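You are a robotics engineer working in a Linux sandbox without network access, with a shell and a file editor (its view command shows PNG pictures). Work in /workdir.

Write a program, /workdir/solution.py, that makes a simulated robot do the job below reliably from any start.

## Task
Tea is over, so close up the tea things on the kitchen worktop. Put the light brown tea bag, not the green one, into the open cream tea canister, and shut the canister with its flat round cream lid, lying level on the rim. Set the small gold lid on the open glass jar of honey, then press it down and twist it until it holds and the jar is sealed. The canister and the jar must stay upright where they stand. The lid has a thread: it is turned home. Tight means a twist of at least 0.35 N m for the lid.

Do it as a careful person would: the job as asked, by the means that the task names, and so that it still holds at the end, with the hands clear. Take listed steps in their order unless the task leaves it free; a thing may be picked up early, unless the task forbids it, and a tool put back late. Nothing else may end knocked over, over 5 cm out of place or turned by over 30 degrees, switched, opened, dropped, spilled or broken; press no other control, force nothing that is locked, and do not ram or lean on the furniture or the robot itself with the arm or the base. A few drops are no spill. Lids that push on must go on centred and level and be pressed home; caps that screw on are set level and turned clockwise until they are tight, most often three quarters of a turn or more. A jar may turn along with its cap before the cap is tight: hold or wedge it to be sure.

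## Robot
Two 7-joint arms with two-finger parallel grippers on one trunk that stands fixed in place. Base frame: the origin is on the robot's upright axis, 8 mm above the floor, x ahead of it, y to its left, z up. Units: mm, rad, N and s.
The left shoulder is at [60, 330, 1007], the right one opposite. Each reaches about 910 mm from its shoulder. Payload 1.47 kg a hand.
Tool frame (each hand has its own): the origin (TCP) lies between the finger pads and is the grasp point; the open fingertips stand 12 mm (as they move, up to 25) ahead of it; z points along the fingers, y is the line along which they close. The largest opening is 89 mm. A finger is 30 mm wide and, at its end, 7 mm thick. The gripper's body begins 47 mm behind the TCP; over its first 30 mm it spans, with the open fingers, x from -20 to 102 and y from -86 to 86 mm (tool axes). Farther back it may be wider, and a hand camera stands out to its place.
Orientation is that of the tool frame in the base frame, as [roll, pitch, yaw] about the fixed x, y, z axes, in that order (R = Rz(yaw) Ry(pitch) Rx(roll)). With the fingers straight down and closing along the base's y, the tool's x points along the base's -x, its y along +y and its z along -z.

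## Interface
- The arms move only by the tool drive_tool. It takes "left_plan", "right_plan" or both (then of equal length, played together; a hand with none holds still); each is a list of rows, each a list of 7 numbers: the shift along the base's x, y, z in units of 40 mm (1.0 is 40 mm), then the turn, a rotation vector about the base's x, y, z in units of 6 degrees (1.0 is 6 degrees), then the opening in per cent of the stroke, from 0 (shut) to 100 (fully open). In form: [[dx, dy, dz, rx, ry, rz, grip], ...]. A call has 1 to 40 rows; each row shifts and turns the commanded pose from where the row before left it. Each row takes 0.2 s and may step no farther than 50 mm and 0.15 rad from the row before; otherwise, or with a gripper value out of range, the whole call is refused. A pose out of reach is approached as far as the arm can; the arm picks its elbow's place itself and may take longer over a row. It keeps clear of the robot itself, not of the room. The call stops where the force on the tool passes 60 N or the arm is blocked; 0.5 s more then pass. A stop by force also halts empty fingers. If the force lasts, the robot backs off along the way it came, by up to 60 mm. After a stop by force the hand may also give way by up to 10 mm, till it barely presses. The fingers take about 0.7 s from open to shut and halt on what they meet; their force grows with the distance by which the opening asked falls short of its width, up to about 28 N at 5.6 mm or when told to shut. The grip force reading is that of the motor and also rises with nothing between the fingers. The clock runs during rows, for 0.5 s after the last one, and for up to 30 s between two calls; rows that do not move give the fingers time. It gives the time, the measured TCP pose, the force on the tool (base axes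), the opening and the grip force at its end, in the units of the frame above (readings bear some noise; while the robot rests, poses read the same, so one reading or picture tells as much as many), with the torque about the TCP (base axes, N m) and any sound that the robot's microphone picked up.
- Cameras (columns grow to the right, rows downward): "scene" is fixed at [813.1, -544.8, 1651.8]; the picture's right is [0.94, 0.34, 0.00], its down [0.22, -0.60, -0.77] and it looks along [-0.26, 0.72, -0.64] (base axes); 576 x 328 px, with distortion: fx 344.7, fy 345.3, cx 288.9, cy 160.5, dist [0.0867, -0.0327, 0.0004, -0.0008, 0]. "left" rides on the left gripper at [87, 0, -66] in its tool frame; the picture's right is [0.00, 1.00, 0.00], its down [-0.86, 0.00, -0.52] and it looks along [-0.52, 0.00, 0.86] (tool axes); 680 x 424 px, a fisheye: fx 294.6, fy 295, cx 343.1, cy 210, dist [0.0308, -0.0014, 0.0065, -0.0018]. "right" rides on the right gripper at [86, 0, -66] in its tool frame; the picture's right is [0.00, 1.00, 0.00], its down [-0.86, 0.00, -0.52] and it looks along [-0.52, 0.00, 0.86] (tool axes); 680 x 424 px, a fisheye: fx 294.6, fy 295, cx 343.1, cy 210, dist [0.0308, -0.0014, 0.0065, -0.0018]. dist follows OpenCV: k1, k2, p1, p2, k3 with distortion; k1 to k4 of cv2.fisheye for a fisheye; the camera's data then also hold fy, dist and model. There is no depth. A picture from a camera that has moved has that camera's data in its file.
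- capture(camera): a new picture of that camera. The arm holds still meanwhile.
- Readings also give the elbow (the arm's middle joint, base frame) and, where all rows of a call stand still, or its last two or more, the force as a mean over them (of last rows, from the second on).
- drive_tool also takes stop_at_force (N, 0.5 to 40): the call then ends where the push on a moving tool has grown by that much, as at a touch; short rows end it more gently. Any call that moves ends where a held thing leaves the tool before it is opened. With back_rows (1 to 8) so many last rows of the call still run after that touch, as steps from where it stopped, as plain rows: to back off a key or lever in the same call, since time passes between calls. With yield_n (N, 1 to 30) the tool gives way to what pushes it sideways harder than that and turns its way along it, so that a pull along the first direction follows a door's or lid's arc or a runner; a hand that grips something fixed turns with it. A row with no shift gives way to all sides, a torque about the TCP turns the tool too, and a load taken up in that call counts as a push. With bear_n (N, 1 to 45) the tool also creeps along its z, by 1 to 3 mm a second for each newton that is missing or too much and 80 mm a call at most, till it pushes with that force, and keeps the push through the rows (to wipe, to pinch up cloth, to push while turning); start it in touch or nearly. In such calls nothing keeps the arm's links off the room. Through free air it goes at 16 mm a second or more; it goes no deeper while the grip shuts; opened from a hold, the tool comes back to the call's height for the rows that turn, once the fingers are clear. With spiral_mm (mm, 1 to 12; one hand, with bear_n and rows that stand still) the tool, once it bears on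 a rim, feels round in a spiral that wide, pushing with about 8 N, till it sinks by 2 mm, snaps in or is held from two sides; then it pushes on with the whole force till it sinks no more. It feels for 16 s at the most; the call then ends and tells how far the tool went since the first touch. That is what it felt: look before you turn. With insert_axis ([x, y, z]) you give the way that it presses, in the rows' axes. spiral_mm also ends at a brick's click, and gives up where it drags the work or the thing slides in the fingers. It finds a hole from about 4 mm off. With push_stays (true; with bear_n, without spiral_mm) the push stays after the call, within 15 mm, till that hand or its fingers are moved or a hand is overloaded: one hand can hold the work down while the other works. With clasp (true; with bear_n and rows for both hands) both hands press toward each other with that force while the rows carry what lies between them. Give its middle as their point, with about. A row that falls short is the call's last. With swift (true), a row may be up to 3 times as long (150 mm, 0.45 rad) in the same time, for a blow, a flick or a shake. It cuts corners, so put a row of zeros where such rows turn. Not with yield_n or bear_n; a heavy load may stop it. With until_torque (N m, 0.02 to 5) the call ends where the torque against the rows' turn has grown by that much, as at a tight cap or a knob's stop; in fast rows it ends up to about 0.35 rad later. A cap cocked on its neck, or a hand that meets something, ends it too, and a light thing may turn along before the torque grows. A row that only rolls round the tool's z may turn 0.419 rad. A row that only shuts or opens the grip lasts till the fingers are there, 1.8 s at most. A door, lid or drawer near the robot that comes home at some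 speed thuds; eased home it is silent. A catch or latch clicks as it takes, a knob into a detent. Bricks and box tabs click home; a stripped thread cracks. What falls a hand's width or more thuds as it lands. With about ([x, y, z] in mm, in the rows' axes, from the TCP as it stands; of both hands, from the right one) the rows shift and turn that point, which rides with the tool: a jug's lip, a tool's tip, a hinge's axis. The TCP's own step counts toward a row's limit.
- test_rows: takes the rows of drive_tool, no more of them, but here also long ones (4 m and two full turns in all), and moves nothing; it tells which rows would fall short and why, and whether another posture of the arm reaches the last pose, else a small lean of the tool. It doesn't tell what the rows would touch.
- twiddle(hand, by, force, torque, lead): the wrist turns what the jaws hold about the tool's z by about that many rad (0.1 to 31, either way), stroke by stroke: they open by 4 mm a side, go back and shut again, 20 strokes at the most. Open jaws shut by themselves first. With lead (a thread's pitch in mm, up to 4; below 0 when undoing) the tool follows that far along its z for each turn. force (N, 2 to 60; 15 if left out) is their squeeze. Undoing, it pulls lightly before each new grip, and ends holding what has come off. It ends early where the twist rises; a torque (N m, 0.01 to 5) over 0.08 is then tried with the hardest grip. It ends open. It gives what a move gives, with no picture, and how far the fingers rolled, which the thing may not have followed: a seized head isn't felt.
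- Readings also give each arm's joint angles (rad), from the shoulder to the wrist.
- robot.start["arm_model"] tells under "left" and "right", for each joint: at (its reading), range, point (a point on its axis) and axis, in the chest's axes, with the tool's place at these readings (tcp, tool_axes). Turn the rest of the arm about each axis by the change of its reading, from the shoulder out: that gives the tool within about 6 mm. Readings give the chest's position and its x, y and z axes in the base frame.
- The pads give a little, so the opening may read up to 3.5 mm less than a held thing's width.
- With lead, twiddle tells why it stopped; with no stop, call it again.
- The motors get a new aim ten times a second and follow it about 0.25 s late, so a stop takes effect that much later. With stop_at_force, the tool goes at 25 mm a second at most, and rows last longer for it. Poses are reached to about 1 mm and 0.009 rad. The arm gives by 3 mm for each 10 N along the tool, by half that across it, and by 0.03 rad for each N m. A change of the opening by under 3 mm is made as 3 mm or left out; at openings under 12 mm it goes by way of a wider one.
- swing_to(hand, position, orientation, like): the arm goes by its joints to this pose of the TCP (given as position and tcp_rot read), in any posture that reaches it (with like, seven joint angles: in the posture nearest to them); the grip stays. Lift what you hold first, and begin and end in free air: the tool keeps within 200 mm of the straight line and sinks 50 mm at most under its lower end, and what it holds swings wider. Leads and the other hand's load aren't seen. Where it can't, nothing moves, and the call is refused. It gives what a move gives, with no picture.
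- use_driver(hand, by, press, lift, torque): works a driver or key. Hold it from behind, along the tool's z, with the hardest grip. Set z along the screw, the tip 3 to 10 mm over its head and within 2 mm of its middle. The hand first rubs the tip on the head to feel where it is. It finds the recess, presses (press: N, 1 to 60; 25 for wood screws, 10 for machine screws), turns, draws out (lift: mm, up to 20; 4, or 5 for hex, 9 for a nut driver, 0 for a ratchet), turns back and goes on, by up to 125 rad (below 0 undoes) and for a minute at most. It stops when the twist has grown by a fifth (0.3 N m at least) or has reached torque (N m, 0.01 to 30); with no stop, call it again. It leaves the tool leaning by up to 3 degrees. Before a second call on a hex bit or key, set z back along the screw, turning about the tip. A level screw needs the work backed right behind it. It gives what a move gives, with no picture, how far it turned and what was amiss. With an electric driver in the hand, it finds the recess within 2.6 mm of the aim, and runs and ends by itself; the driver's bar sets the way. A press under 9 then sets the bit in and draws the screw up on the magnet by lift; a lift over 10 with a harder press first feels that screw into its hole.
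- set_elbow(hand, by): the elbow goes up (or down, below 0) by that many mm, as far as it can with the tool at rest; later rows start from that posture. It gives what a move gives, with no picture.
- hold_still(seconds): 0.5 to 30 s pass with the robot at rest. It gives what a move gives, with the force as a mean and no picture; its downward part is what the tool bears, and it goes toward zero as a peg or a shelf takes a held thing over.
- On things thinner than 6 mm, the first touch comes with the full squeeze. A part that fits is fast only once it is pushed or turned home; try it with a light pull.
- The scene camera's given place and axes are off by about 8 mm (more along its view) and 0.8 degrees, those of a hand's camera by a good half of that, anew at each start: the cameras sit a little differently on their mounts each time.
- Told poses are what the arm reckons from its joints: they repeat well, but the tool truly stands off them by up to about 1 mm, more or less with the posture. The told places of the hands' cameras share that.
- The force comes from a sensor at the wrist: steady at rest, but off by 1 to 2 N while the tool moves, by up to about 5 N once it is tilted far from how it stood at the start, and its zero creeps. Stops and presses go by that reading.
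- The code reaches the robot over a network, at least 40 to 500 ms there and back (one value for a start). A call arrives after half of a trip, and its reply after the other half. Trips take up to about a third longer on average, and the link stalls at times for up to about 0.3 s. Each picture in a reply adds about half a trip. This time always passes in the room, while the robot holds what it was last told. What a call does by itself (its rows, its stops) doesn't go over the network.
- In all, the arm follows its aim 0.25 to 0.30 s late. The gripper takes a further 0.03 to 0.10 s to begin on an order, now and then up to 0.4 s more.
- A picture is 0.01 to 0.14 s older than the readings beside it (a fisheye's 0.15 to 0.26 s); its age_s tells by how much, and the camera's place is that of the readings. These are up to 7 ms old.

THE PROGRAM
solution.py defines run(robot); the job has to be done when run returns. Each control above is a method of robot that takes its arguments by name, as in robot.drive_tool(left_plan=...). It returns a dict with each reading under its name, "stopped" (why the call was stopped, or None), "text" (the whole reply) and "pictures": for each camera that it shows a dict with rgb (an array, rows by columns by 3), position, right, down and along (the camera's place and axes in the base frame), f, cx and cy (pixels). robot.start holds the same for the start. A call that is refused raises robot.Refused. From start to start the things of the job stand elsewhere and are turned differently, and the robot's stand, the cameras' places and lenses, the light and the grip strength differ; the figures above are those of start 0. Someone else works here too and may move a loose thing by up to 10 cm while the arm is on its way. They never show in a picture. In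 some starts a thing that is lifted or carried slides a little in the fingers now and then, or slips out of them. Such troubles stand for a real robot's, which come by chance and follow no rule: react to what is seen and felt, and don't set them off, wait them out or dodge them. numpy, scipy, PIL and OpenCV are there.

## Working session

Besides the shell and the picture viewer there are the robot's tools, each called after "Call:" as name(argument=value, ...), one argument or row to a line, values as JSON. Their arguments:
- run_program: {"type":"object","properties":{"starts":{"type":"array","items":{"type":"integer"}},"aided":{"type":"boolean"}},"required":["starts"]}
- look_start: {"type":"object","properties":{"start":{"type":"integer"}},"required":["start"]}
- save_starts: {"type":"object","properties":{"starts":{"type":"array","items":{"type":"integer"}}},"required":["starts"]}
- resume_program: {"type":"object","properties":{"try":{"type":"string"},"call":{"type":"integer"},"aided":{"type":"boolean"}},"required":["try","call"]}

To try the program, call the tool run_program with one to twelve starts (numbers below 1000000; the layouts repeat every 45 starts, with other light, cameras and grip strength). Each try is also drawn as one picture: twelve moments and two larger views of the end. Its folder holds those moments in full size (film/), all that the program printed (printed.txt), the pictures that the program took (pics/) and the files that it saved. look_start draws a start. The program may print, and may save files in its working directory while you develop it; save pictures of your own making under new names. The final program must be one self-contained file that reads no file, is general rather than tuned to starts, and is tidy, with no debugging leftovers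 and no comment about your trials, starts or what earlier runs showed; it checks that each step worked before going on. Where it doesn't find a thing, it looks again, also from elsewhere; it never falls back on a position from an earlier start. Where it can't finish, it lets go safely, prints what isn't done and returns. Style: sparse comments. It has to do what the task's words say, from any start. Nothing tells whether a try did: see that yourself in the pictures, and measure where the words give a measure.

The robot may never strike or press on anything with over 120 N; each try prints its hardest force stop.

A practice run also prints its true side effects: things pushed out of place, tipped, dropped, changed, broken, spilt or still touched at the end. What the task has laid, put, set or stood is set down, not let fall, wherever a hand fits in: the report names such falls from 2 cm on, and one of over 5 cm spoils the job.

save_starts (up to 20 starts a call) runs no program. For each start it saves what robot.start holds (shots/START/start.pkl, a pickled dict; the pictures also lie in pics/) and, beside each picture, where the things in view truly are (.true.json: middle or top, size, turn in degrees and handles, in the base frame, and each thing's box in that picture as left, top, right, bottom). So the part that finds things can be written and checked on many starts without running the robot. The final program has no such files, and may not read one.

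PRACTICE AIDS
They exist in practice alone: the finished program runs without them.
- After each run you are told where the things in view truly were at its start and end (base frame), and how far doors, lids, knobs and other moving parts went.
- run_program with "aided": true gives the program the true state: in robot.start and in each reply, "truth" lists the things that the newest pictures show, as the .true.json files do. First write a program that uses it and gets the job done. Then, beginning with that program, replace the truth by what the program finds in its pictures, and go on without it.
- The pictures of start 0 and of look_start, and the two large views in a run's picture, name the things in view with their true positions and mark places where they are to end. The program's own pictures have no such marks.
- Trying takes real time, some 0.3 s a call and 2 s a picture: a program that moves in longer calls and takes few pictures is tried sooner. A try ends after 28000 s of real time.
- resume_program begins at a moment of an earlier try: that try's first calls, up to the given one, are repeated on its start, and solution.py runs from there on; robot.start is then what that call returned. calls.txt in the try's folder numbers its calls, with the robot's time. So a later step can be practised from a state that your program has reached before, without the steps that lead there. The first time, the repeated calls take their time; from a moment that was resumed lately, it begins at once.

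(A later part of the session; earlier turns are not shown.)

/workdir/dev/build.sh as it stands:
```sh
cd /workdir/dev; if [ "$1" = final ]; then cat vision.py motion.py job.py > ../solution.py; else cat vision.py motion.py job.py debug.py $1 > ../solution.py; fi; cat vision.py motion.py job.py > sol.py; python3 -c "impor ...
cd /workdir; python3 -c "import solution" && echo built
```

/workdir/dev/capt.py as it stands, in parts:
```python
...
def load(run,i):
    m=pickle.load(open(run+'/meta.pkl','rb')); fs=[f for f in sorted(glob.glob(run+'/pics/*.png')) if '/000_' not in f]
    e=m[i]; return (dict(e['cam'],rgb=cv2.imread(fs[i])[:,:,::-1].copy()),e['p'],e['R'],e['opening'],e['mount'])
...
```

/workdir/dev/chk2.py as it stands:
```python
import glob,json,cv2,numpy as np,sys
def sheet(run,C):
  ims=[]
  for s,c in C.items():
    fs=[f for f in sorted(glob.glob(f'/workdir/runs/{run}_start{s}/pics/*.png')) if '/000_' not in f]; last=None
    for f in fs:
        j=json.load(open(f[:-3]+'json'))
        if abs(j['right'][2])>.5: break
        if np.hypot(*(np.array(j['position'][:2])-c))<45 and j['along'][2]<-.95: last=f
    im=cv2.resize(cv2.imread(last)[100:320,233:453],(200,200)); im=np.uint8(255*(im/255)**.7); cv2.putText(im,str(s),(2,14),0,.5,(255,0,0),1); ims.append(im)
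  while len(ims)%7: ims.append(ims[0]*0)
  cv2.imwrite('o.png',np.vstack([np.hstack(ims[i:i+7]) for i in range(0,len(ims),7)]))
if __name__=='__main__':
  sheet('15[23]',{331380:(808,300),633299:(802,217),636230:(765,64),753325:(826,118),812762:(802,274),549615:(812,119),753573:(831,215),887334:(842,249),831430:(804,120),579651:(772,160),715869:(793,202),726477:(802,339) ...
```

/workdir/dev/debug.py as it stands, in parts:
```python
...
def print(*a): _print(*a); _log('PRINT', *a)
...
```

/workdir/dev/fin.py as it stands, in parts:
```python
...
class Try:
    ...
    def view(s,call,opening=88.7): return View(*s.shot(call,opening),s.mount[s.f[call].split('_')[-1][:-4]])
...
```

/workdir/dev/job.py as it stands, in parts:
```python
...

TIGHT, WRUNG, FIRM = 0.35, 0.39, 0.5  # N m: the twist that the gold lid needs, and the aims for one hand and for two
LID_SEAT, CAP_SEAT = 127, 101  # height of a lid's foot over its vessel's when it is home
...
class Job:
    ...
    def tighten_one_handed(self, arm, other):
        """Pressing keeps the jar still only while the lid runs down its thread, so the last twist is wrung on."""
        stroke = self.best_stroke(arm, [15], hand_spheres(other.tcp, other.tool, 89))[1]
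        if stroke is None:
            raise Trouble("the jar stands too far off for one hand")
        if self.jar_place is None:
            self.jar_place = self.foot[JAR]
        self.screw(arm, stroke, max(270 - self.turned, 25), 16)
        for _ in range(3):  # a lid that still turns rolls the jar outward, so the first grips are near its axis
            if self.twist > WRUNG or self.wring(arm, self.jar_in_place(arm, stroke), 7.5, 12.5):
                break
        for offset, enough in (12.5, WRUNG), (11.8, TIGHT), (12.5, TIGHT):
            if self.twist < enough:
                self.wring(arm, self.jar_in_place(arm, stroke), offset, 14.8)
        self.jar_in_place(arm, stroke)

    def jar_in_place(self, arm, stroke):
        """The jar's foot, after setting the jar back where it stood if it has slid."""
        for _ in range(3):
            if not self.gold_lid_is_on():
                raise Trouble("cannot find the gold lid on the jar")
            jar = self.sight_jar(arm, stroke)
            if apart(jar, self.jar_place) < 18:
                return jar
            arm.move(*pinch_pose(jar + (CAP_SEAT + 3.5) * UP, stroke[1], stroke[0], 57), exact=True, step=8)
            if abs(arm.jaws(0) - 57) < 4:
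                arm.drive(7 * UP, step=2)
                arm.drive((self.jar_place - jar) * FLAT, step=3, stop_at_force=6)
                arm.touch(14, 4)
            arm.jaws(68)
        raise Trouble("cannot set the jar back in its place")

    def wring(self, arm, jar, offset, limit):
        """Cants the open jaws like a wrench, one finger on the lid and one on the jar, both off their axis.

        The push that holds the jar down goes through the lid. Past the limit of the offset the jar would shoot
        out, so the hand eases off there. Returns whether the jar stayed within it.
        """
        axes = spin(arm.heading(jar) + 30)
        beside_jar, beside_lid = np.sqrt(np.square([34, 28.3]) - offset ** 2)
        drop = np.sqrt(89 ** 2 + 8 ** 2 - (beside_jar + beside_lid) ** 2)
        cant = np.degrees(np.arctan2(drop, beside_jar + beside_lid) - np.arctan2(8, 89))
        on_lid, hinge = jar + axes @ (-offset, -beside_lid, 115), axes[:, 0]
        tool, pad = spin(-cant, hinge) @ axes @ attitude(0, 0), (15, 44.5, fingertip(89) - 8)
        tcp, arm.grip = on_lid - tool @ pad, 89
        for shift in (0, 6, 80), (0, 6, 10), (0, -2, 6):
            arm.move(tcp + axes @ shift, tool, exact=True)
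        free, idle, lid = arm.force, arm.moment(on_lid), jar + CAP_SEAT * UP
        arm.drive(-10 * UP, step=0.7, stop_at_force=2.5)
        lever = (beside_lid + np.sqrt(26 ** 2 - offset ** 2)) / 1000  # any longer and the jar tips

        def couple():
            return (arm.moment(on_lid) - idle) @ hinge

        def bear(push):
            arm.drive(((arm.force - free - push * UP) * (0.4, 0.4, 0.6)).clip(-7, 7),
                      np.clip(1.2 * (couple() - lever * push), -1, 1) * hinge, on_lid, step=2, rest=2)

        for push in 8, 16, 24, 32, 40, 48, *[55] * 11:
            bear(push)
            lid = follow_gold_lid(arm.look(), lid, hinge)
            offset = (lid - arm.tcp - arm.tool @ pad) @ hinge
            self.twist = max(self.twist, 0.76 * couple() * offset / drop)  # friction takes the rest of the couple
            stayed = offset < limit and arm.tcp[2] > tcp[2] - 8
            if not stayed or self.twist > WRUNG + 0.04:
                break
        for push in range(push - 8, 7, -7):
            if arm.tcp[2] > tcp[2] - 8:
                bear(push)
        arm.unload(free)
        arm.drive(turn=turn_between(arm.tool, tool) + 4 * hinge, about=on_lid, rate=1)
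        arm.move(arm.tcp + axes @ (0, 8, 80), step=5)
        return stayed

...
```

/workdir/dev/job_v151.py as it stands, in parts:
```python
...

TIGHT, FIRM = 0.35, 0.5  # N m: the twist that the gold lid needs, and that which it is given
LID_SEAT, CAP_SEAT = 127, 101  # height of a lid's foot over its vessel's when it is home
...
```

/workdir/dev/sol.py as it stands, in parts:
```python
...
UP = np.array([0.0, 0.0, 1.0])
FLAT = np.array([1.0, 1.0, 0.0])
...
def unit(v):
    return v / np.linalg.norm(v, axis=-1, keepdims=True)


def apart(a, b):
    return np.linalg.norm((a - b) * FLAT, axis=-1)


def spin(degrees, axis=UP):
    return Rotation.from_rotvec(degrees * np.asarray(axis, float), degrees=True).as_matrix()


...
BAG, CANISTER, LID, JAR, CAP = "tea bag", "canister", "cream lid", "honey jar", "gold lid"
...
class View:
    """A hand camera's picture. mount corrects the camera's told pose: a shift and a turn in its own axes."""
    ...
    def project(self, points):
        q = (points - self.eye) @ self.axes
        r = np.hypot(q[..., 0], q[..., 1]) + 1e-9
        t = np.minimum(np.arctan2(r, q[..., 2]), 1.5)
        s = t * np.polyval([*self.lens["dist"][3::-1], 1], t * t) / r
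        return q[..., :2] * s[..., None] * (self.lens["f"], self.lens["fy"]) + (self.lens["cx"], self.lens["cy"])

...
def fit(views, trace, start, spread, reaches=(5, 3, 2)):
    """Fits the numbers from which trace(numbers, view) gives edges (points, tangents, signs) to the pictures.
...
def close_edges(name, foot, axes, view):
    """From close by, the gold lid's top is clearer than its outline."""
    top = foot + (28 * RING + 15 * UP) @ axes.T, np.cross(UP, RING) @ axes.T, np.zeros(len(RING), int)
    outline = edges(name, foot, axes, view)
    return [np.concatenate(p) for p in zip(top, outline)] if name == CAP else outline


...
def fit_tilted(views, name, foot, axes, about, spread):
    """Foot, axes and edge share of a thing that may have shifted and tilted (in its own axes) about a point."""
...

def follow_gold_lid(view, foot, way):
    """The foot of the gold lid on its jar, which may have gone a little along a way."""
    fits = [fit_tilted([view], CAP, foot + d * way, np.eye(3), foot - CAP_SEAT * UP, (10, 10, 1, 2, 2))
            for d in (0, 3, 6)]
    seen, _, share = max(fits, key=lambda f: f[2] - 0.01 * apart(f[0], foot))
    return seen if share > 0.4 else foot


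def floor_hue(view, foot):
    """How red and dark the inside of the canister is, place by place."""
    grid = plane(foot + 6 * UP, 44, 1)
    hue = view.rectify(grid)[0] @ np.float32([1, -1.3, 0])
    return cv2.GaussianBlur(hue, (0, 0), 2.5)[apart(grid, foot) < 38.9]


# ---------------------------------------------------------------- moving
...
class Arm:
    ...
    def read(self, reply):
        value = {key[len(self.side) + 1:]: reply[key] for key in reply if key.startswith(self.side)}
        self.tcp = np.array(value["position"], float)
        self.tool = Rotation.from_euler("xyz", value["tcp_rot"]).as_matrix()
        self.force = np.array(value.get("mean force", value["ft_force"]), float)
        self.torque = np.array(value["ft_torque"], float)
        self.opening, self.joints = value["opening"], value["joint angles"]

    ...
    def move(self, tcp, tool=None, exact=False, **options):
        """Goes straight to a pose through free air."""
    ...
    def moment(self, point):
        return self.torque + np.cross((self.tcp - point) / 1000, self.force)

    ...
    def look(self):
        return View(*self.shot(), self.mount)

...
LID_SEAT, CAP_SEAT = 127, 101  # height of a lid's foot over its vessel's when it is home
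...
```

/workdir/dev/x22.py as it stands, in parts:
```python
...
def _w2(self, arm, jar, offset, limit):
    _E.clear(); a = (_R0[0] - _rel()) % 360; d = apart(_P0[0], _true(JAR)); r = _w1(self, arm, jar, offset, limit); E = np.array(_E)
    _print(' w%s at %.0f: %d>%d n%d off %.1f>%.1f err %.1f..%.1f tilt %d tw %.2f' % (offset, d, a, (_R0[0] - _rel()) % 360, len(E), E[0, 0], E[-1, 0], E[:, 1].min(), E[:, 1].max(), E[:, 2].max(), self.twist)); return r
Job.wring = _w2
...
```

```bash
cd /workdir/dev; sh build.sh final; cat > t_follow.py <<'E'
import pickle,glob,os,sys
from sol import *
from multiprocessing import Pool
cv2.setNumThreads(1)
def flat(view,foot,spread,fn,reaches=(8,5,3,2)):
    x,sh=fit([view],lambda x,v: fn(CAP,x,np.eye(3),v),foot,spread,reaches); return x,sh[0]
def tilted(view,foot,spread):
    f,_,s=fit_tilted([view],CAP,foot,np.eye(3),foot,spread); return f,s
M={'tilt2':lambda v,f:tilted(v,f,(10,10,1,2,2)),'tilt.1':lambda v,f:tilted(v,f,(10,10,.05,.1,.1)),'outline':lambda v,f:flat(v,f,[10,10,.05],edges),'outl5':lambda v,f:flat(v,f,[10,10,.05],edges,(5,3,2))}
def job(r):
    m=pickle.load(open(r+'/meta.pkl','rb')); fs=sorted(f for f in glob.glob(r+'/pics/*.png') if not os.path.basename(f).startswith('000')); E={k:[] for k in M}; prev=False; ims=[]
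    for e,f in zip(m,fs):
        w=e['tag'].startswith('look<wring')
        if w:
            c=dict(e['cam']); c['rgb']=cv2.imread(f)[:,:,::-1].copy(); v=View(c,e['p'],e['R'],e['opening'],e['mount']); way=e['R'][:,0]*FLAT
            seat=e['foot'][JAR]+CAP_SEAT*UP; true=np.array(e['truth']['lid']['centre'])-7.5*UP
            if not prev: L={k:seat for k in M}
            for k in M:
                g=L[k]*FLAT+seat*UP; s,sh=max((M[k](v,g+d*way) for d in (0,3,6)),key=lambda t:t[1]-.01*apart(t[0],g)); L[k]=s; E[k].append(((s-true)@way,sh))
            last=v,L['tilt2'],true
        prev=w
    v=last[0]; im=v.lens['rgb'][:,:,::-1].copy()
    for f,col in zip(last[1:],((255,0,0),(0,255,0))):
        for p in v.project(close_edges(CAP,f,np.eye(3),v)[0])[::2]: cv2.circle(im,tuple(np.int32(p).tolist()),1,col,-1)
    return r.split('start')[1]+''.join('  %s %.1f..%.1f sh%.2f'%(k,*np.percentile(np.array(x)[:,0],(0,100)),np.array(x)[:,1].min()) for k,x in E.items())+' dz %.1f'%(seat-true)[2],im[20:340,250:600]
if __name__=='__main__':
    O=Pool(2).map(job,sorted(glob.glob('/workdir/runs/159_*'))); print('\n'.join(o[0] for o in O)); I=[o[1] for o in O]; cv2.imwrite('o.png',np.vstack([np.hstack(I[:4]),np.hstack(I[4:])]))
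E
time python3 t_follow.py
```

```text
built
111061  tilt2 -0.4..3.9 sh0.60  tilt.1 1.4..7.3 sh0.53  outline 1.9..5.5 sh0.47  outl5 2.2..10.2 sh0.37 dz 1.0
1126  tilt2 -0.7..0.2 sh0.76  tilt.1 0.1..1.5 sh0.57  outline 0.3..2.2 sh0.61  outl5 0.4..2.6 sh0.62 dz -0.9
1162  tilt2 -1.0..0.8 sh0.75  tilt.1 0.4..3.4 sh0.58  outline -0.2..5.3 sh0.52  outl5 -0.4..4.2 sh0.60 dz 0.0
1171  tilt2 -1.8..-0.6 sh0.70  tilt.1 -1.2..2.6 sh0.46  outline 4.9..7.2 sh0.44  outl5 -1.6..2.9 sh0.47 dz -1.5
1207  tilt2 -0.6..1.6 sh0.71  tilt.1 0.8..4.7 sh0.43  outline 1.5..7.4 sh0.34  outl5 1.0..11.6 sh0.41 dz -1.4
1216  tilt2 2.3..9.7 sh0.43  tilt.1 -0.8..5.4 sh0.41  outline -1.5..0.5 sh0.59  outl5 -0.6..3.8 sh0.62 dz -2.0
1252  tilt2 -1.3..0.2 sh0.76  tilt.1 1.2..3.7 sh0.61  outline 1.5..4.9 sh0.57  outl5 -0.1..4.3 sh0.54 dz 1.3
720127  tilt2 -0.6..0.3 sh0.74  tilt.1 -0.5..1.2 sh0.63  outline -0.7..0.7 sh0.64  outl5 -1.1..1.4 sh0.67 dz -0.0
real	0m14.037s
user	0m26.809s
sys	0m0.170s
```

View /workdir/dev/o.png

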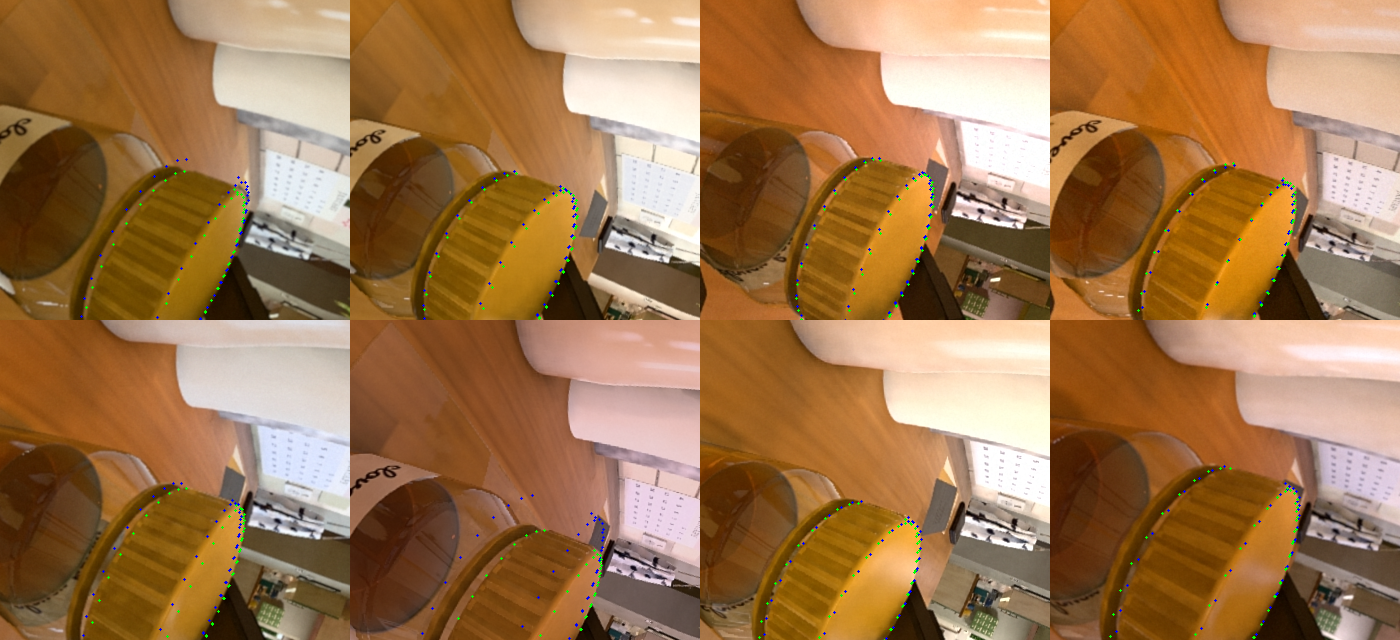

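```bash
cd /workdir/dev; python3 - <<'E'
s=open('t_follow.py').read()
a=s.index("M={"); b=s.index("def job")
s=s[:a]+'''def sided(view,foot,spread,n,reaches):
    def trace(x,v):
        f,ax=x[:3],spin(1,(*x[3:],0)); to=(v.eye-f)*FLAT; d=np.linalg.norm(to); P,T,S=close_edges(CAP,f,ax,v)
        L=np.array([28.8*spin(s*np.degrees(np.arccos(28.8/d)))@to/d+h*UP for s in (1,-1) for h in np.linspace(1,12,n)])
        return np.vstack([P,f+L@ax.T]),np.vstack([T,np.tile(ax[:,2],(2*n,1))]),np.r_[S,np.zeros(2*n,int)]
    x,sh=fit([view],trace,[*foot,0,0],spread,reaches); return x[:3],sh[0]
M={'tilt2':lambda v,f:sided(v,f,(3,3,1,1,1),12,(8,5,3,2)),'n30':lambda v,f:sided(v,f,(3,3,1,1,1),30,(8,5,3,2)),'n30s':lambda v,f:sided(v,f,(.5,.5,1,.5,.5),30,(8,5,3,2)),'n12s':lambda v,f:sided(v,f,(.5,.5,1,.5,.5),12,(8,5,3,2)),'n1s':lambda v,f:sided(v,f,(.5,.5,1,.5,.5),1,(8,5,3,2))}
'''+s[b:]
s=s.replace("for d in (0,3,6)","for d in (-2,0,3)")
open('t_follow2.py','w').write(s)
E
time python3 t_follow2.py
```

```text
111061  tilt2 -0.2..1.6 sh0.69  n30 0.1..1.8 sh0.72  n30s -0.2..2.4 sh0.71  n12s -1.1..2.4 sh0.64  n1s -0.5..3.6 sh0.57 dz 1.0
1126  tilt2 -0.3..0.4 sh0.72  n30 -0.5..0.5 sh0.77  n30s -0.6..0.6 sh0.75  n12s -0.8..0.1 sh0.72  n1s -0.7..0.4 sh0.69 dz -0.9
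1162  tilt2 -1.4..0.8 sh0.71  n30 -0.7..0.8 sh0.77  n30s -0.6..0.8 sh0.77  n12s -0.8..0.9 sh0.70  n1s -0.7..1.2 sh0.69 dz 0.0
1171  tilt2 -1.3..-0.7 sh0.77  n30 -1.4..-0.7 sh0.83  n30s -1.4..-0.7 sh0.79  n12s -1.4..-0.7 sh0.74  n1s -1.7..0.6 sh0.68 dz -1.5
1207  tilt2 -0.9..1.6 sh0.69  n30 -1.0..1.6 sh0.76  n30s -1.2..1.9 sh0.75  n12s -1.1..1.8 sh0.68  n1s -2.1..1.7 sh0.57 dz -1.4
1216  tilt2 1.2..3.1 sh0.72  n30 1.2..3.0 sh0.77  n30s 0.7..3.0 sh0.70  n12s 0.6..3.0 sh0.64  n1s 1.2..3.1 sh0.66 dz -2.0
1252  tilt2 -0.8..0.6 sh0.81  n30 -1.1..0.6 sh0.82  n30s -1.6..0.4 sh0.82  n12s -1.2..0.3 sh0.80  n1s -1.3..0.0 sh0.79 dz 1.3
720127  tilt2 -0.8..0.3 sh0.74  n30 -0.8..0.5 sh0.79  n30s -0.8..0.6 sh0.78  n12s -0.9..0.2 sh0.75  n1s -0.6..0.8 sh0.70 dz -0.0
real	1m9.640s
user	2m13.991s
sys	0m0.206s
```

```bash
cd /workdir/dev; python3 - <<'E'
v=open('vision.py').read()
a=v.index('def follow_gold_lid'); b=v.index('def floor_hue')
v=v[:a]+'''def follow_gold_lid(view, foot, way):
    """The foot of the gold lid as seen from its side. It may have gone a little along a way."""
    def trace(x, view):
        axes, sight = spin(1, (*x[3:], 0)), (view.eye - x[:3]) * FLAT
        aside = np.degrees(np.arccos(28.8 / np.linalg.norm(sight)))
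        wall = [28.8 * spin(a) @ unit(sight) + height * UP for a in (aside, -aside) for height in range(1, 13)]
        sides = x[:3] + wall @ axes.T, np.tile(axes[:, 2], (24, 1)), np.zeros(24, int)
        return [np.concatenate(p) for p in zip(close_edges(CAP, x[:3], axes, view), sides)]

    fits = [fit([view], trace, [*(foot + d * way), 0, 0], (3, 3, 1, 1, 1), (8, 5, 3, 2)) for d in (-2, 0, 3)]
    x, shares = max(fits, key=lambda f: f[1][0] - 0.01 * apart(f[0][:3], foot))
    return x[:3] * FLAT + foot * UP if shares[0] > 0.4 else foot


'''+v[b:]
open('vision.py','w').write(v)
s=open('job.py').read()
def rep(o,n):
    global s
    assert s.count(o)==1,o; s=s.replace(o,n)
rep('TIGHT, WRUNG, FIRM = 0.35, 0.39, 0.5  # N m: the twist that the gold lid needs, and the aims for one hand and for two','TIGHT, FIRM = 0.35, 0.5  # N m: the twist that the gold lid needs, and that which it is given')
a=s.index('        for _ in range(3):  # a lid that still turns'); b=s.index('    def jar_in_place')
s=s[:a]+'''        for _ in range(4):  # a lid that still turns rolls the jar outward, so the first grips are near its axis
            if self.twist > TIGHT or self.wring(arm, self.jar_in_place(arm, stroke), 7.5, 12.5):
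                break
        offset = 12.5
        for _ in range(4):
            if self.twist <= TIGHT:
                self.twist = self.wring(arm, self.jar_in_place(arm, stroke), offset, 15)
                offset += 1 if self.twist else -1.2
        self.jar_in_place(arm, stroke)

'''+s[b:]
rep('''        The push that holds the jar down goes through the lid. Past the limit of the offset the jar would shoot
        out, so the hand eases off there. Returns whether the jar stayed within it.
''','''        The push that holds the jar down goes through the lid. Returns the twist between the lid and the jar, or 0
        if the hand had to ease off: past the limit of the offset, the jar would shoot out.
''')
rep('''        for shift in (0, 6, 80), (0, 6, 10), (0, -2, 6):
            arm.move(tcp + axes @ shift, tool, exact=True)
        free, idle, lid = arm.force, arm.moment(on_lid), jar + CAP_SEAT * UP
''','''        for shift in (0, 6, 80), (0, 6, 10):
            arm.move(tcp + axes @ shift, tool, exact=True)
        lid = at_first = follow_gold_lid(arm.look(), jar + CAP_SEAT * UP, hinge)
        arm.move(tcp + axes @ (0, -2, 6), tool, exact=True)
        free, idle, twist = arm.force, arm.moment(on_lid), 0
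''')
a=s.index('        for push in 8, 16, 24, 32'); b=s.index('        for push in range(push - 8')
s=s[:a]+'''        for push in 8, 16, 24, 32, 40, 48, *[55] * 11:
            bear(push)
            lid = follow_gold_lid(arm.look(), lid, hinge)
            offset = (jar + lid - at_first - arm.tcp - arm.tool @ pad) @ hinge
            twist = max(twist, 0.76 * couple() * offset / drop)  # friction along the jar takes the rest of the couple
            if offset > limit or arm.tcp[2] < tcp[2] - 8:
                twist = 0
                break
'''+s[b:]
open('job.py','w').write(s)
x=open('x22.py').read().replace("E[:, 2].max(), self.twist)","E[:, 2].max(), r)"); open('x22.py','w').write(x)
E
grep -c WRUNG job.py; sh build.sh final; python3 - <<'E'
import pickle,glob,os
from sol import *
r='/workdir/runs/159_start1216'; m=pickle.load(open(r+'/meta.pkl','rb')); fs=sorted(f for f in glob.glob(r+'/pics/*.png') if not os.path.basename(f).startswith('000'))
e,f=next((e,f) for e,f in zip(m,fs) if e['tag'].startswith('look<wring')); c=dict(e['cam']); c['rgb']=cv2.imread(f)[:,:,::-1].copy()
print(follow_gold_lid(View(c,e['p'],e['R'],e['opening'],e['mount']),e['foot'][JAR]+CAP_SEAT*UP,e['R'][:,0]),e['truth']['lid']['centre'])
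E
sh build.sh x22.py
```

```text
0
built
[ 505.50395157 -603.4934936  1010.46007081] [503.0, -606.0, 1020.0]
built
```

```bash
cd /workdir/dev; sed -i 's/        return stayed/        return twist/' job.py; grep -c stayed job.py; sh build.sh x22.py; sed -n '/def tighten_one_handed/,/def jar_is_sealed/p' job.py | tail -26
```

```text
0
built
        lever = (beside_lid + np.sqrt(26 ** 2 - offset ** 2)) / 1000  # any longer and the jar tips

        def couple():
            return (arm.moment(on_lid) - idle) @ hinge

        def bear(push):
            arm.drive(((arm.force - free - push * UP) * (0.4, 0.4, 0.6)).clip(-7, 7),
                      np.clip(1.2 * (couple() - lever * push), -1, 1) * hinge, on_lid, step=2, rest=2)

        for push in 8, 16, 24, 32, 40, 48, *[55] * 11:
            bear(push)
            lid = follow_gold_lid(arm.look(), lid, hinge)
            offset = (jar + lid - at_first - arm.tcp - arm.tool @ pad) @ hinge
            twist = max(twist, 0.76 * couple() * offset / drop)  # friction along the jar takes the rest of the couple
            if offset > limit or arm.tcp[2] < tcp[2] - 8:
                twist = 0
                break
        for push in range(push - 8, 7, -7):
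            if arm.tcp[2] > tcp[2] - 8:
                bear(push)
        arm.unload(free)
        arm.drive(turn=turn_between(arm.tool, tool) + 4 * hinge, about=on_lid, rate=1)
        arm.move(arm.tcp + axes @ (0, 8, 80), step=5)
        return twist

    def jar_is_sealed(self):
```

Call:
run_program(
  starts=[111061,720127,1216,1171],
  aided=true,
)

```text
start 111061: the program ran to its end; ended at 434 s after 313 calls; force stops 0; side effects: none; picture: runs/160_start111061/film.png
truly, at the start (base frame, mm): breakfast tea bag middle [615.0, -384.0, 914.0], turned -50.0 degrees; tea canister middle [715.0, -470.0, 978.0], turned -50.0 degrees; tea canister lid middle [750.0, -310.0, 924.0], turned -50.0 degrees; clover honey jar middle [504.0, -610.0, 967.0], turned 160.0 degrees
truly, at the end (base frame, mm): breakfast tea bag middle [615.0, -384.0, 914.0], turned -50.0 degrees; tea canister middle [715.0, -470.0, 978.0], turned -50.0 degrees; tea canister lid middle [750.0, -310.0, 924.0], turned -50.0 degrees; clover honey jar middle [504.0, -606.0, 967.0], turned 147.0 degrees; lid middle [504.0, -606.0, 1020.0], turned 51.0 degrees
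truly, parts that move: front right ring knob turns from 0 (shut) to 165 (open) degrees: 0 at the start, 0 to 0 on the way, 0 at the end; back right ring knob turns from 0 (shut) to 165 (open) degrees: 0 at the start, 0 to 0 on the way, 0 at the end; top oven dial turns from 0 (shut) to 200 (open) degrees: 0 at the start, 0 to 0 on the way, 0 at the end
 w7.5 at 2: 244>259 n10 off 6.7>12.4 err 0.1..1.6 tilt 1 tw 0.00
 w7.5 at 3: 260>260 n18 off 7.2>8.3 err -0.0..1.4 tilt 2 tw 0.31
 w12.5 at 4: 260>263 n18 off 12.8>14.2 err 0.4..1.3 tilt 1 tw 0.44
True turn 263.0 moved 2

start 720127: the program ran to its end; ended at 564 s after 421 calls; force stops 0; side effects: none; picture: runs/160_start720127/film.png
truly, at the start (base frame, mm): breakfast tea bag middle [577.0, -369.0, 919.0], turned -47.0 degrees; tea canister middle [681.0, -450.0, 983.0], turned -47.0 degrees; tea canister lid middle [708.0, -288.0, 928.0], turned -47.0 degrees; clover honey jar middle [496.0, -667.0, 972.0], turned -79.0 degrees
truly, at the end (base frame, mm): breakfast tea bag middle [577.0, -369.0, 919.0], turned -47.0 degrees; tea canister middle [681.0, -450.0, 983.0], turned -47.0 degrees; tea canister lid middle [708.0, -288.0, 928.0], turned -47.0 degrees; clover honey jar middle [497.0, -665.0, 972.0], turned -74.0 degrees; lid middle [497.0, -665.0, 1024.0], turned 69.0 degrees
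truly, parts that move: front right ring knob turns from 0 (shut) to 165 (open) degrees: 0 at the start, 0 to 0 on the way, 0 at the end; top oven dial turns from 0 (shut) to 200 (open) degrees: 0 at the start, 0 to 0 on the way, 0 at the end
 w7.5 at 5: 251>271 n8 off 7.5>15.5 err -0.5..0.9 tilt 0 tw 0.00
 w7.5 at 17: 270>270 n18 off 7.6>7.6 err -1.1..0.1 tilt 2 tw 0.27
 w12.5 at 14: 271>271 n2 off 13.1>16.8 err -0.6..0.8 tilt 0 tw 0.00
 w11.3 at 0: 271>271 n3 off 11.8>20.1 err -1.3..0.5 tilt 0 tw 0.00
 w10.100000000000001 at 12: 271>271 n10 off 10.3>15.5 err -0.5..0.7 tilt 1 tw 0.00
 w8.900000000000002 at 1: 270>270 n18 off 9.3>11.4 err -0.9..0.4 tilt 2 tw 0.37
True turn 271.0 moved 2

start 1216: the program ran to its end; ended at 1179 s after 792 calls; force stops 5, the hardest at 65 N; side effects: none; picture: runs/160_start1216/film.png
truly, at the start (base frame, mm): breakfast tea bag middle [616.0, -384.0, 914.0], turned -50.0 degrees; tea canister middle [715.0, -470.0, 978.0], turned -50.0 degrees; tea canister lid middle [750.0, -310.0, 924.0], turned -50.0 degrees; clover honey jar middle [504.0, -610.0, 967.0], turned 161.0 degrees
truly, at the end (base frame, mm): breakfast tea bag middle [616.0, -384.0, 914.0], turned -50.0 degrees; tea canister middle [715.0, -470.0, 978.0], turned -50.0 degrees; tea canister lid middle [750.0, -310.0, 924.0], turned -50.0 degrees; clover honey jar middle [502.0, -621.0, 967.0], turned 53.0 degrees; lid middle [502.0, -621.0, 1020.0], turned -37.0 degrees
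truly, parts that move: front right ring knob turns from 0 (shut) to 165 (open) degrees: 0 at the start, 0 to 0 on the way, 0 at the end; back right ring knob turns from 0 (shut) to 165 (open) degrees: 0 at the start, 0 to 0 on the way, 0 at the end; top oven dial turns from 0 (shut) to 200 (open) degrees: 0 at the start, 0 to 0 on the way, 0 at the end
Trouble: the gold lid sits badly in the fingers
 w7.5 at 3: 236>251 n18 off 7.9>5.9 err -11.0..1.4 tilt 4 tw 0.22
 w12.5 at 15: 252>256 n18 off 13.1>6.9 err -9.2..1.9 tilt 1 tw 0.30
 w13.5 at 14: 257>257 n10 off 14.5>17.3 err -0.1..3.4 tilt 1 tw 0.00
Trouble: the right arm does not reach
Trouble: the right arm does not reach
 w7.5 at 0: 256>256 n18 off 8.5>10.3 err -3.8..2.8 tilt 3 tw 0.32
Trouble: the right arm does not reach
 w7.5 at 4: 257>257 n12 off 7.9>13.3 err 0.8..4.5 tilt 1 tw 0.00
 w7.5 at 7: 256>257 n13 off 7.9>13.2 err -1.6..3.4 tilt 2 tw 0.00
 w7.5 at 10: 256>257 n18 off 9.1>10.9 err -3.3..3.4 tilt 1 tw 0.33
 w12.5 at 11: 257>257 n18 off 13.8>13.5 err -3.2..2.2 tilt 2 tw 0.45
True turn 257.0 moved 12

start 1171: the program ran to its end; ended at 502 s after 305 calls; force stops 0; side effects: none; picture: runs/160_start1171/film.png
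truly, at the start (base frame, mm): breakfast tea bag middle [615.0, -384.0, 914.0], turned -50.0 degrees; tea canister middle [715.0, -470.0, 978.0], turned -50.0 degrees; tea canister lid middle [750.0, -310.0, 924.0], turned -50.0 degrees; clover honey jar middle [504.0, -610.0, 967.0], turned 160.0 degrees
truly, at the end (base frame, mm): breakfast tea bag middle [615.0, -384.0, 914.0], turned -50.0 degrees; tea canister middle [715.0, -470.0, 978.0], turned -50.0 degrees; tea canister lid middle [750.0, -310.0, 924.0], turned -50.0 degrees; clover honey jar middle [494.0, -602.0, 967.0], turned 143.0 degrees; lid middle [494.0, -602.0, 1020.0], turned 50.0 degrees
truly, parts that move: front right ring knob turns from 0 (shut) to 165 (open) degrees: 0 at the start, 0 to 0 on the way, 0 at the end; back right ring knob turns from 0 (shut) to 165 (open) degrees: 0 at the start, 0 to 0 on the way, 0 at the end; top oven dial turns from 0 (shut) to 200 (open) degrees: 0 at the start, 0 to 0 on the way, 0 at the end
 w7.5 at 4: 244>258 n13 off 7.2>12.3 err -1.5..-0.4 tilt 2 tw 0.00
 w7.5 at 6: 260>259 n18 off 7.1>8.1 err -1.7..-0.6 tilt 2 tw 0.31
 w12.5 at 9: 260>260 n18 off 11.6>13.2 err -1.5..-0.5 tilt 1 tw 0.43
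True turn 260.0 moved 11
```

```bash
cd /workdir/dev; sh build.sh final; grep -v SHOT ../runs/160_start1216/log.txt | sed 's/ Tz .* op / op /; s/ G [0-9.]* q / q /' > /tmp/l.txt; grep -B7 "PRINT Trouble: the right" /tmp/l.txt | cut -c1-200 | head -26; echo; grep -n "limit" /tmp/l.txt | cut -c1-130 | head
```

```text
built
CALL sight_jar (array([ 0.7, -0. , -1.7]), [np.float64(0.8359489912788073)])
r move<wring<g<tighten_one_handed<tighten_gold_lid p [ 489.6 -594.8 1074.9] d [-29.4  15.4  -3.6] F [-0.9  0.  -0.5] op 88.8 q [ 1.  -0.2 -1.1  2.  -1.1  1.3  0.2] 
r move<wring<g<tighten_one_handed<tighten_gold_lid p [ 489.7 -594.9 1004.5] d [  0.1  -0.1 -70.4] F [-0.8 -0.1  0.1] op 88.8 q [ 1.  -0.1 -1.3  2.1 -1.   1.1  0.3] 
r move<wring<g<tighten_one_handed<tighten_gold_lid p [ 490.8 -602.5 1004. ] d [ 1.1 -7.6 -0.5] F [-1.1  0.8  5. ] op 88.8 q [ 1.  -0.1 -1.3  2.1 -1.   1.1  0.3] 
r move<wring<g<tighten_one_handed<tighten_gold_lid p [ 490.5 -603.1 1003.6] d [-0.3 -0.6 -0.4] F [-0.9  0.2 10.1] op 89.2 q [ 1.  -0.1 -1.3  2.1 -1.   1.1  0.3] 
r move<wring<g<tighten_one_handed<tighten_gold_lid p [ 490.7 -603.  1003.4] d [ 0.2  0.1 -0.2] F [-1.1  0.5 14.3] op 89.2 q [ 1.  -0.1 -1.3  2.1 -1.   1.1  0.3] 
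r move<wring<g<tighten_one_handed<tighten_gold_lid p [ 491.2 -603.4 1003.4] d [ 0.5 -0.4  0. ] F [-2.3  0.3 20.1] op 89.2 q [ 1.  -0.1 -1.3  2.1 -1.   1.1  0.3] 
PRINT Trouble: the right arm does not reach
--
r move<wring<g<tighten_one_handed<tighten_gold_lid p [ 493.1 -601.4 1076.8] d [0.4 0.4 1.6] F [-1.  -0.1 -0.1] op 88.8 q [ 1.2  0.8 -1.8  2.   0.2  0.9 -0.6] 
r move<wring<g<tighten_one_handed<tighten_gold_lid p [ 491.8 -601.3 1006.5] d [ -1.3   0.1 -70.3] F [-1.6 -0.3  0.1] op 88.8 q [ 1.2  0.9 -1.7  2.2  0.3  0.8 -0.6] 
r move<wring<g<tighten_one_handed<tighten_gold_lid p [ 493.1 -601.8 1006.4] d [ 1.3 -0.5 -0.1] F [-1.3 -0.2  0.3] op 88.8 q [ 1.2  0.9 -1.7  2.2  0.3  0.8 -0.6] 
r move<wring<g<tighten_one_handed<tighten_gold_lid p [ 494.  -608.8 1005.6] d [ 0.9 -7.  -0.8] F [-0.8 -0.3  3.9] op 88.8 q [ 1.1  0.9 -1.7  2.2  0.3  0.8 -0.6] 
r move<wring<g<tighten_one_handed<tighten_gold_lid p [ 493.4 -609.7 1005.6] d [-0.6 -0.9  0. ] F [-0.7  0.4  7.8] op 89.2 q [ 1.1  0.9 -1.7  2.2  0.3  0.7 -0.6] 
r move<wring<g<tighten_one_handed<tighten_gold_lid p [ 493.1 -609.8 1005.2] d [-0.3 -0.1 -0.4] F [-0.4 -0.3 11.8] op 89.2 q [ 1.1  0.9 -1.7  2.2  0.3  0.7 -0.6] 
r move<wring<g<tighten_one_handed<tighten_gold_lid p [ 493.3 -609.3 1005.5] d [0.2 0.5 0.3] F [-0.2 -0.6 15. ] op 89.2 q [ 1.1  0.9 -1.7  2.2  0.3  0.7 -0.6] 
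PRINT Trouble: the right arm does not reach
--
CALL sight_jar (array([ 0.6,  0.3, -1.7]), [np.float64(0.9361835014488962)])
r move<wring<g<tighten_one_handed<tighten_gold_lid p [ 475.  -590.6 1074.9] d [-28.5  15.3  -3. ] F [-1.1  0.2  0. ] op 88.4 q [ 1.4  0.6 -1.9  2.1 -0.1  0.9 -0.4] 
r move<wring<g<tighten_one_handed<tighten_gold_lid p [ 475.9 -590.  1004.8] d [  0.9   0.6 -70.1] F [-1.2  0.3  0.4] op 88.8 q [ 1.3  0.6 -1.8  2.3 -0.1  0.7 -0.3] 
r move<wring<g<tighten_one_handed<tighten_gold_lid p [ 476.3 -597.8 1004.2] d [ 0.4 -7.8 -0.6] F [-1.   1.   5.2] op 88.8 q [ 1.3  0.6 -1.8  2.3 -0.2  0.7 -0.3] 
r move<wring<g<tighten_one_handed<tighten_gold_lid p [ 476.3 -599.  1003.6] d [ 0.  -1.2 -0.6] F [-0.7  0.5  9.9] op 89.2 q [ 1.3  0.7 -1.8  2.3 -0.2  0.7 -0.3] 
r move<wring<g<tighten_one_handed<tighten_gold_lid p [ 476.6 -597.8 1003.7] d [0.3 1.2 0.1] F [-0.3  0.1 13.7] op 89.2 q [ 1.3  0.6 -1.8  2.3 -0.2  0.7 -0.3] 
r move<wring<g<tighten_one_handed<tighten_gold_lid p [ 476.  -599.6 1003.5] d [-0.6 -1.8 -0.2] F [-1.8 -0.1 18.8] op 89.2 q [ 1.3  0.6 -1.8  2.3 -0.2  0.7 -0.3] 
PRINT Trouble: the right arm does not reach

206:r bear<wring<g<tighten_one_handed<tighten_gold_lid p [ 487.6 -600.8 1000.2] d [ 1.3 -0.2  0.7] F [-0.2  0.3  4.1] op 89.2 q [ 
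211:r bear<wring<g<tighten_one_handed<tighten_gold_lid p [ 493.7 -600.3  998.8] d [ 1.5 -0.4  1. ] F [0.2 0.7 4.9] op 89.5 q [ 0.4
216:r bear<wring<g<tighten_one_handed<tighten_gold_lid p [ 499.5 -598.6  997.9] d [ 1.9 -0.8  1. ] F [-0.7  1.8  5.7] op 89.5 q [ 
557:r bear<wring<g<tighten_one_handed<tighten_gold_lid p [ 482.7 -610.2  999.5] d [ 1.8 -1.5  0.6] F [-1.5  0.4  4.9] op 89.2 q [ 
562:r bear<wring<g<tighten_one_handed<tighten_gold_lid p [ 487.7 -609.   999.1] d [ 2.4 -1.1  1.3] F [-0.7  0.8  6. ] op 89.2 q [ 
```

```bash
cd /workdir/dev; cp job.py job_guard.py; cp vision.py vision_guard.py; cp job_v151.py job.py; cp vision_v151.py vision.py; cp final_v151.py ../solution.py
cmp ../solution.py ../runs/154_start932373/solution.py && cmp ../solution.py ../runs/153_start633299/solution.py && echo "solution.py = tested version"; grep -c "development hooks\|truth\|open(" ../solution.py; python3 -m py_compile ../solution.py && echo compiles
python3 - <<'E'
from chk2 import *
sheet('154',{891372:(850,182),876740:(866,132),675046:(715,-470),921056:(874,146),849263:(805,300),665932:(840,197),720127:(681,-450),607013:(813,268),580394:(793,139),754907:(812,251),874635:(841,175),932373:(796,82)})
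o=cv2.imread('o.png'); im=cv2.resize(cv2.imread(sorted(glob.glob('/workdir/runs/154_start849263/pics/*.png'))[-2])[60:360,40:640],(400,200)); cv2.putText(im,'849263 end',(2,14),0,.5,(255,0,0),1); o[200:,1000:]=im; cv2.imwrite('o.png',o)
E
```

```text
solution.py = tested version
0
compiles
```

View /workdir/dev/o.png

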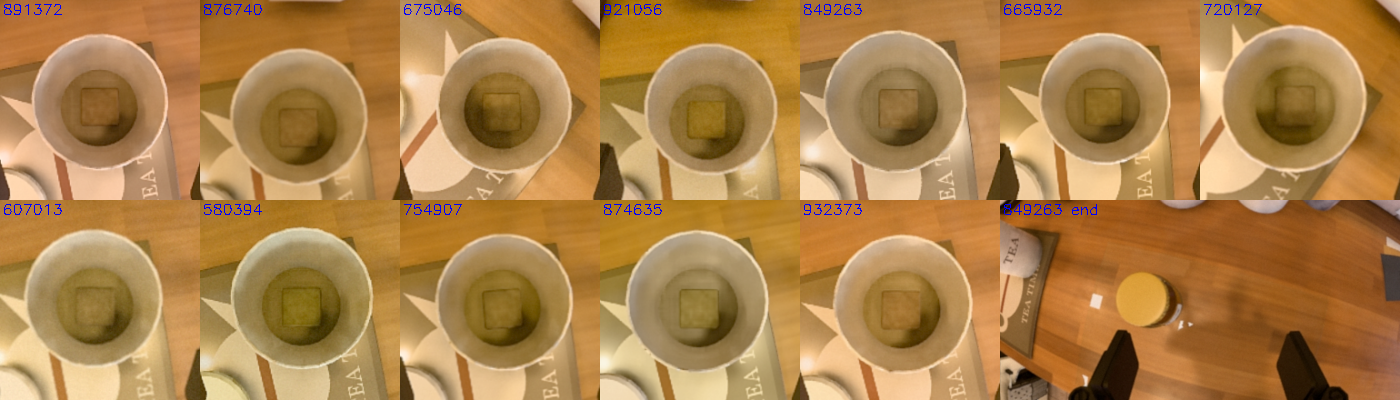

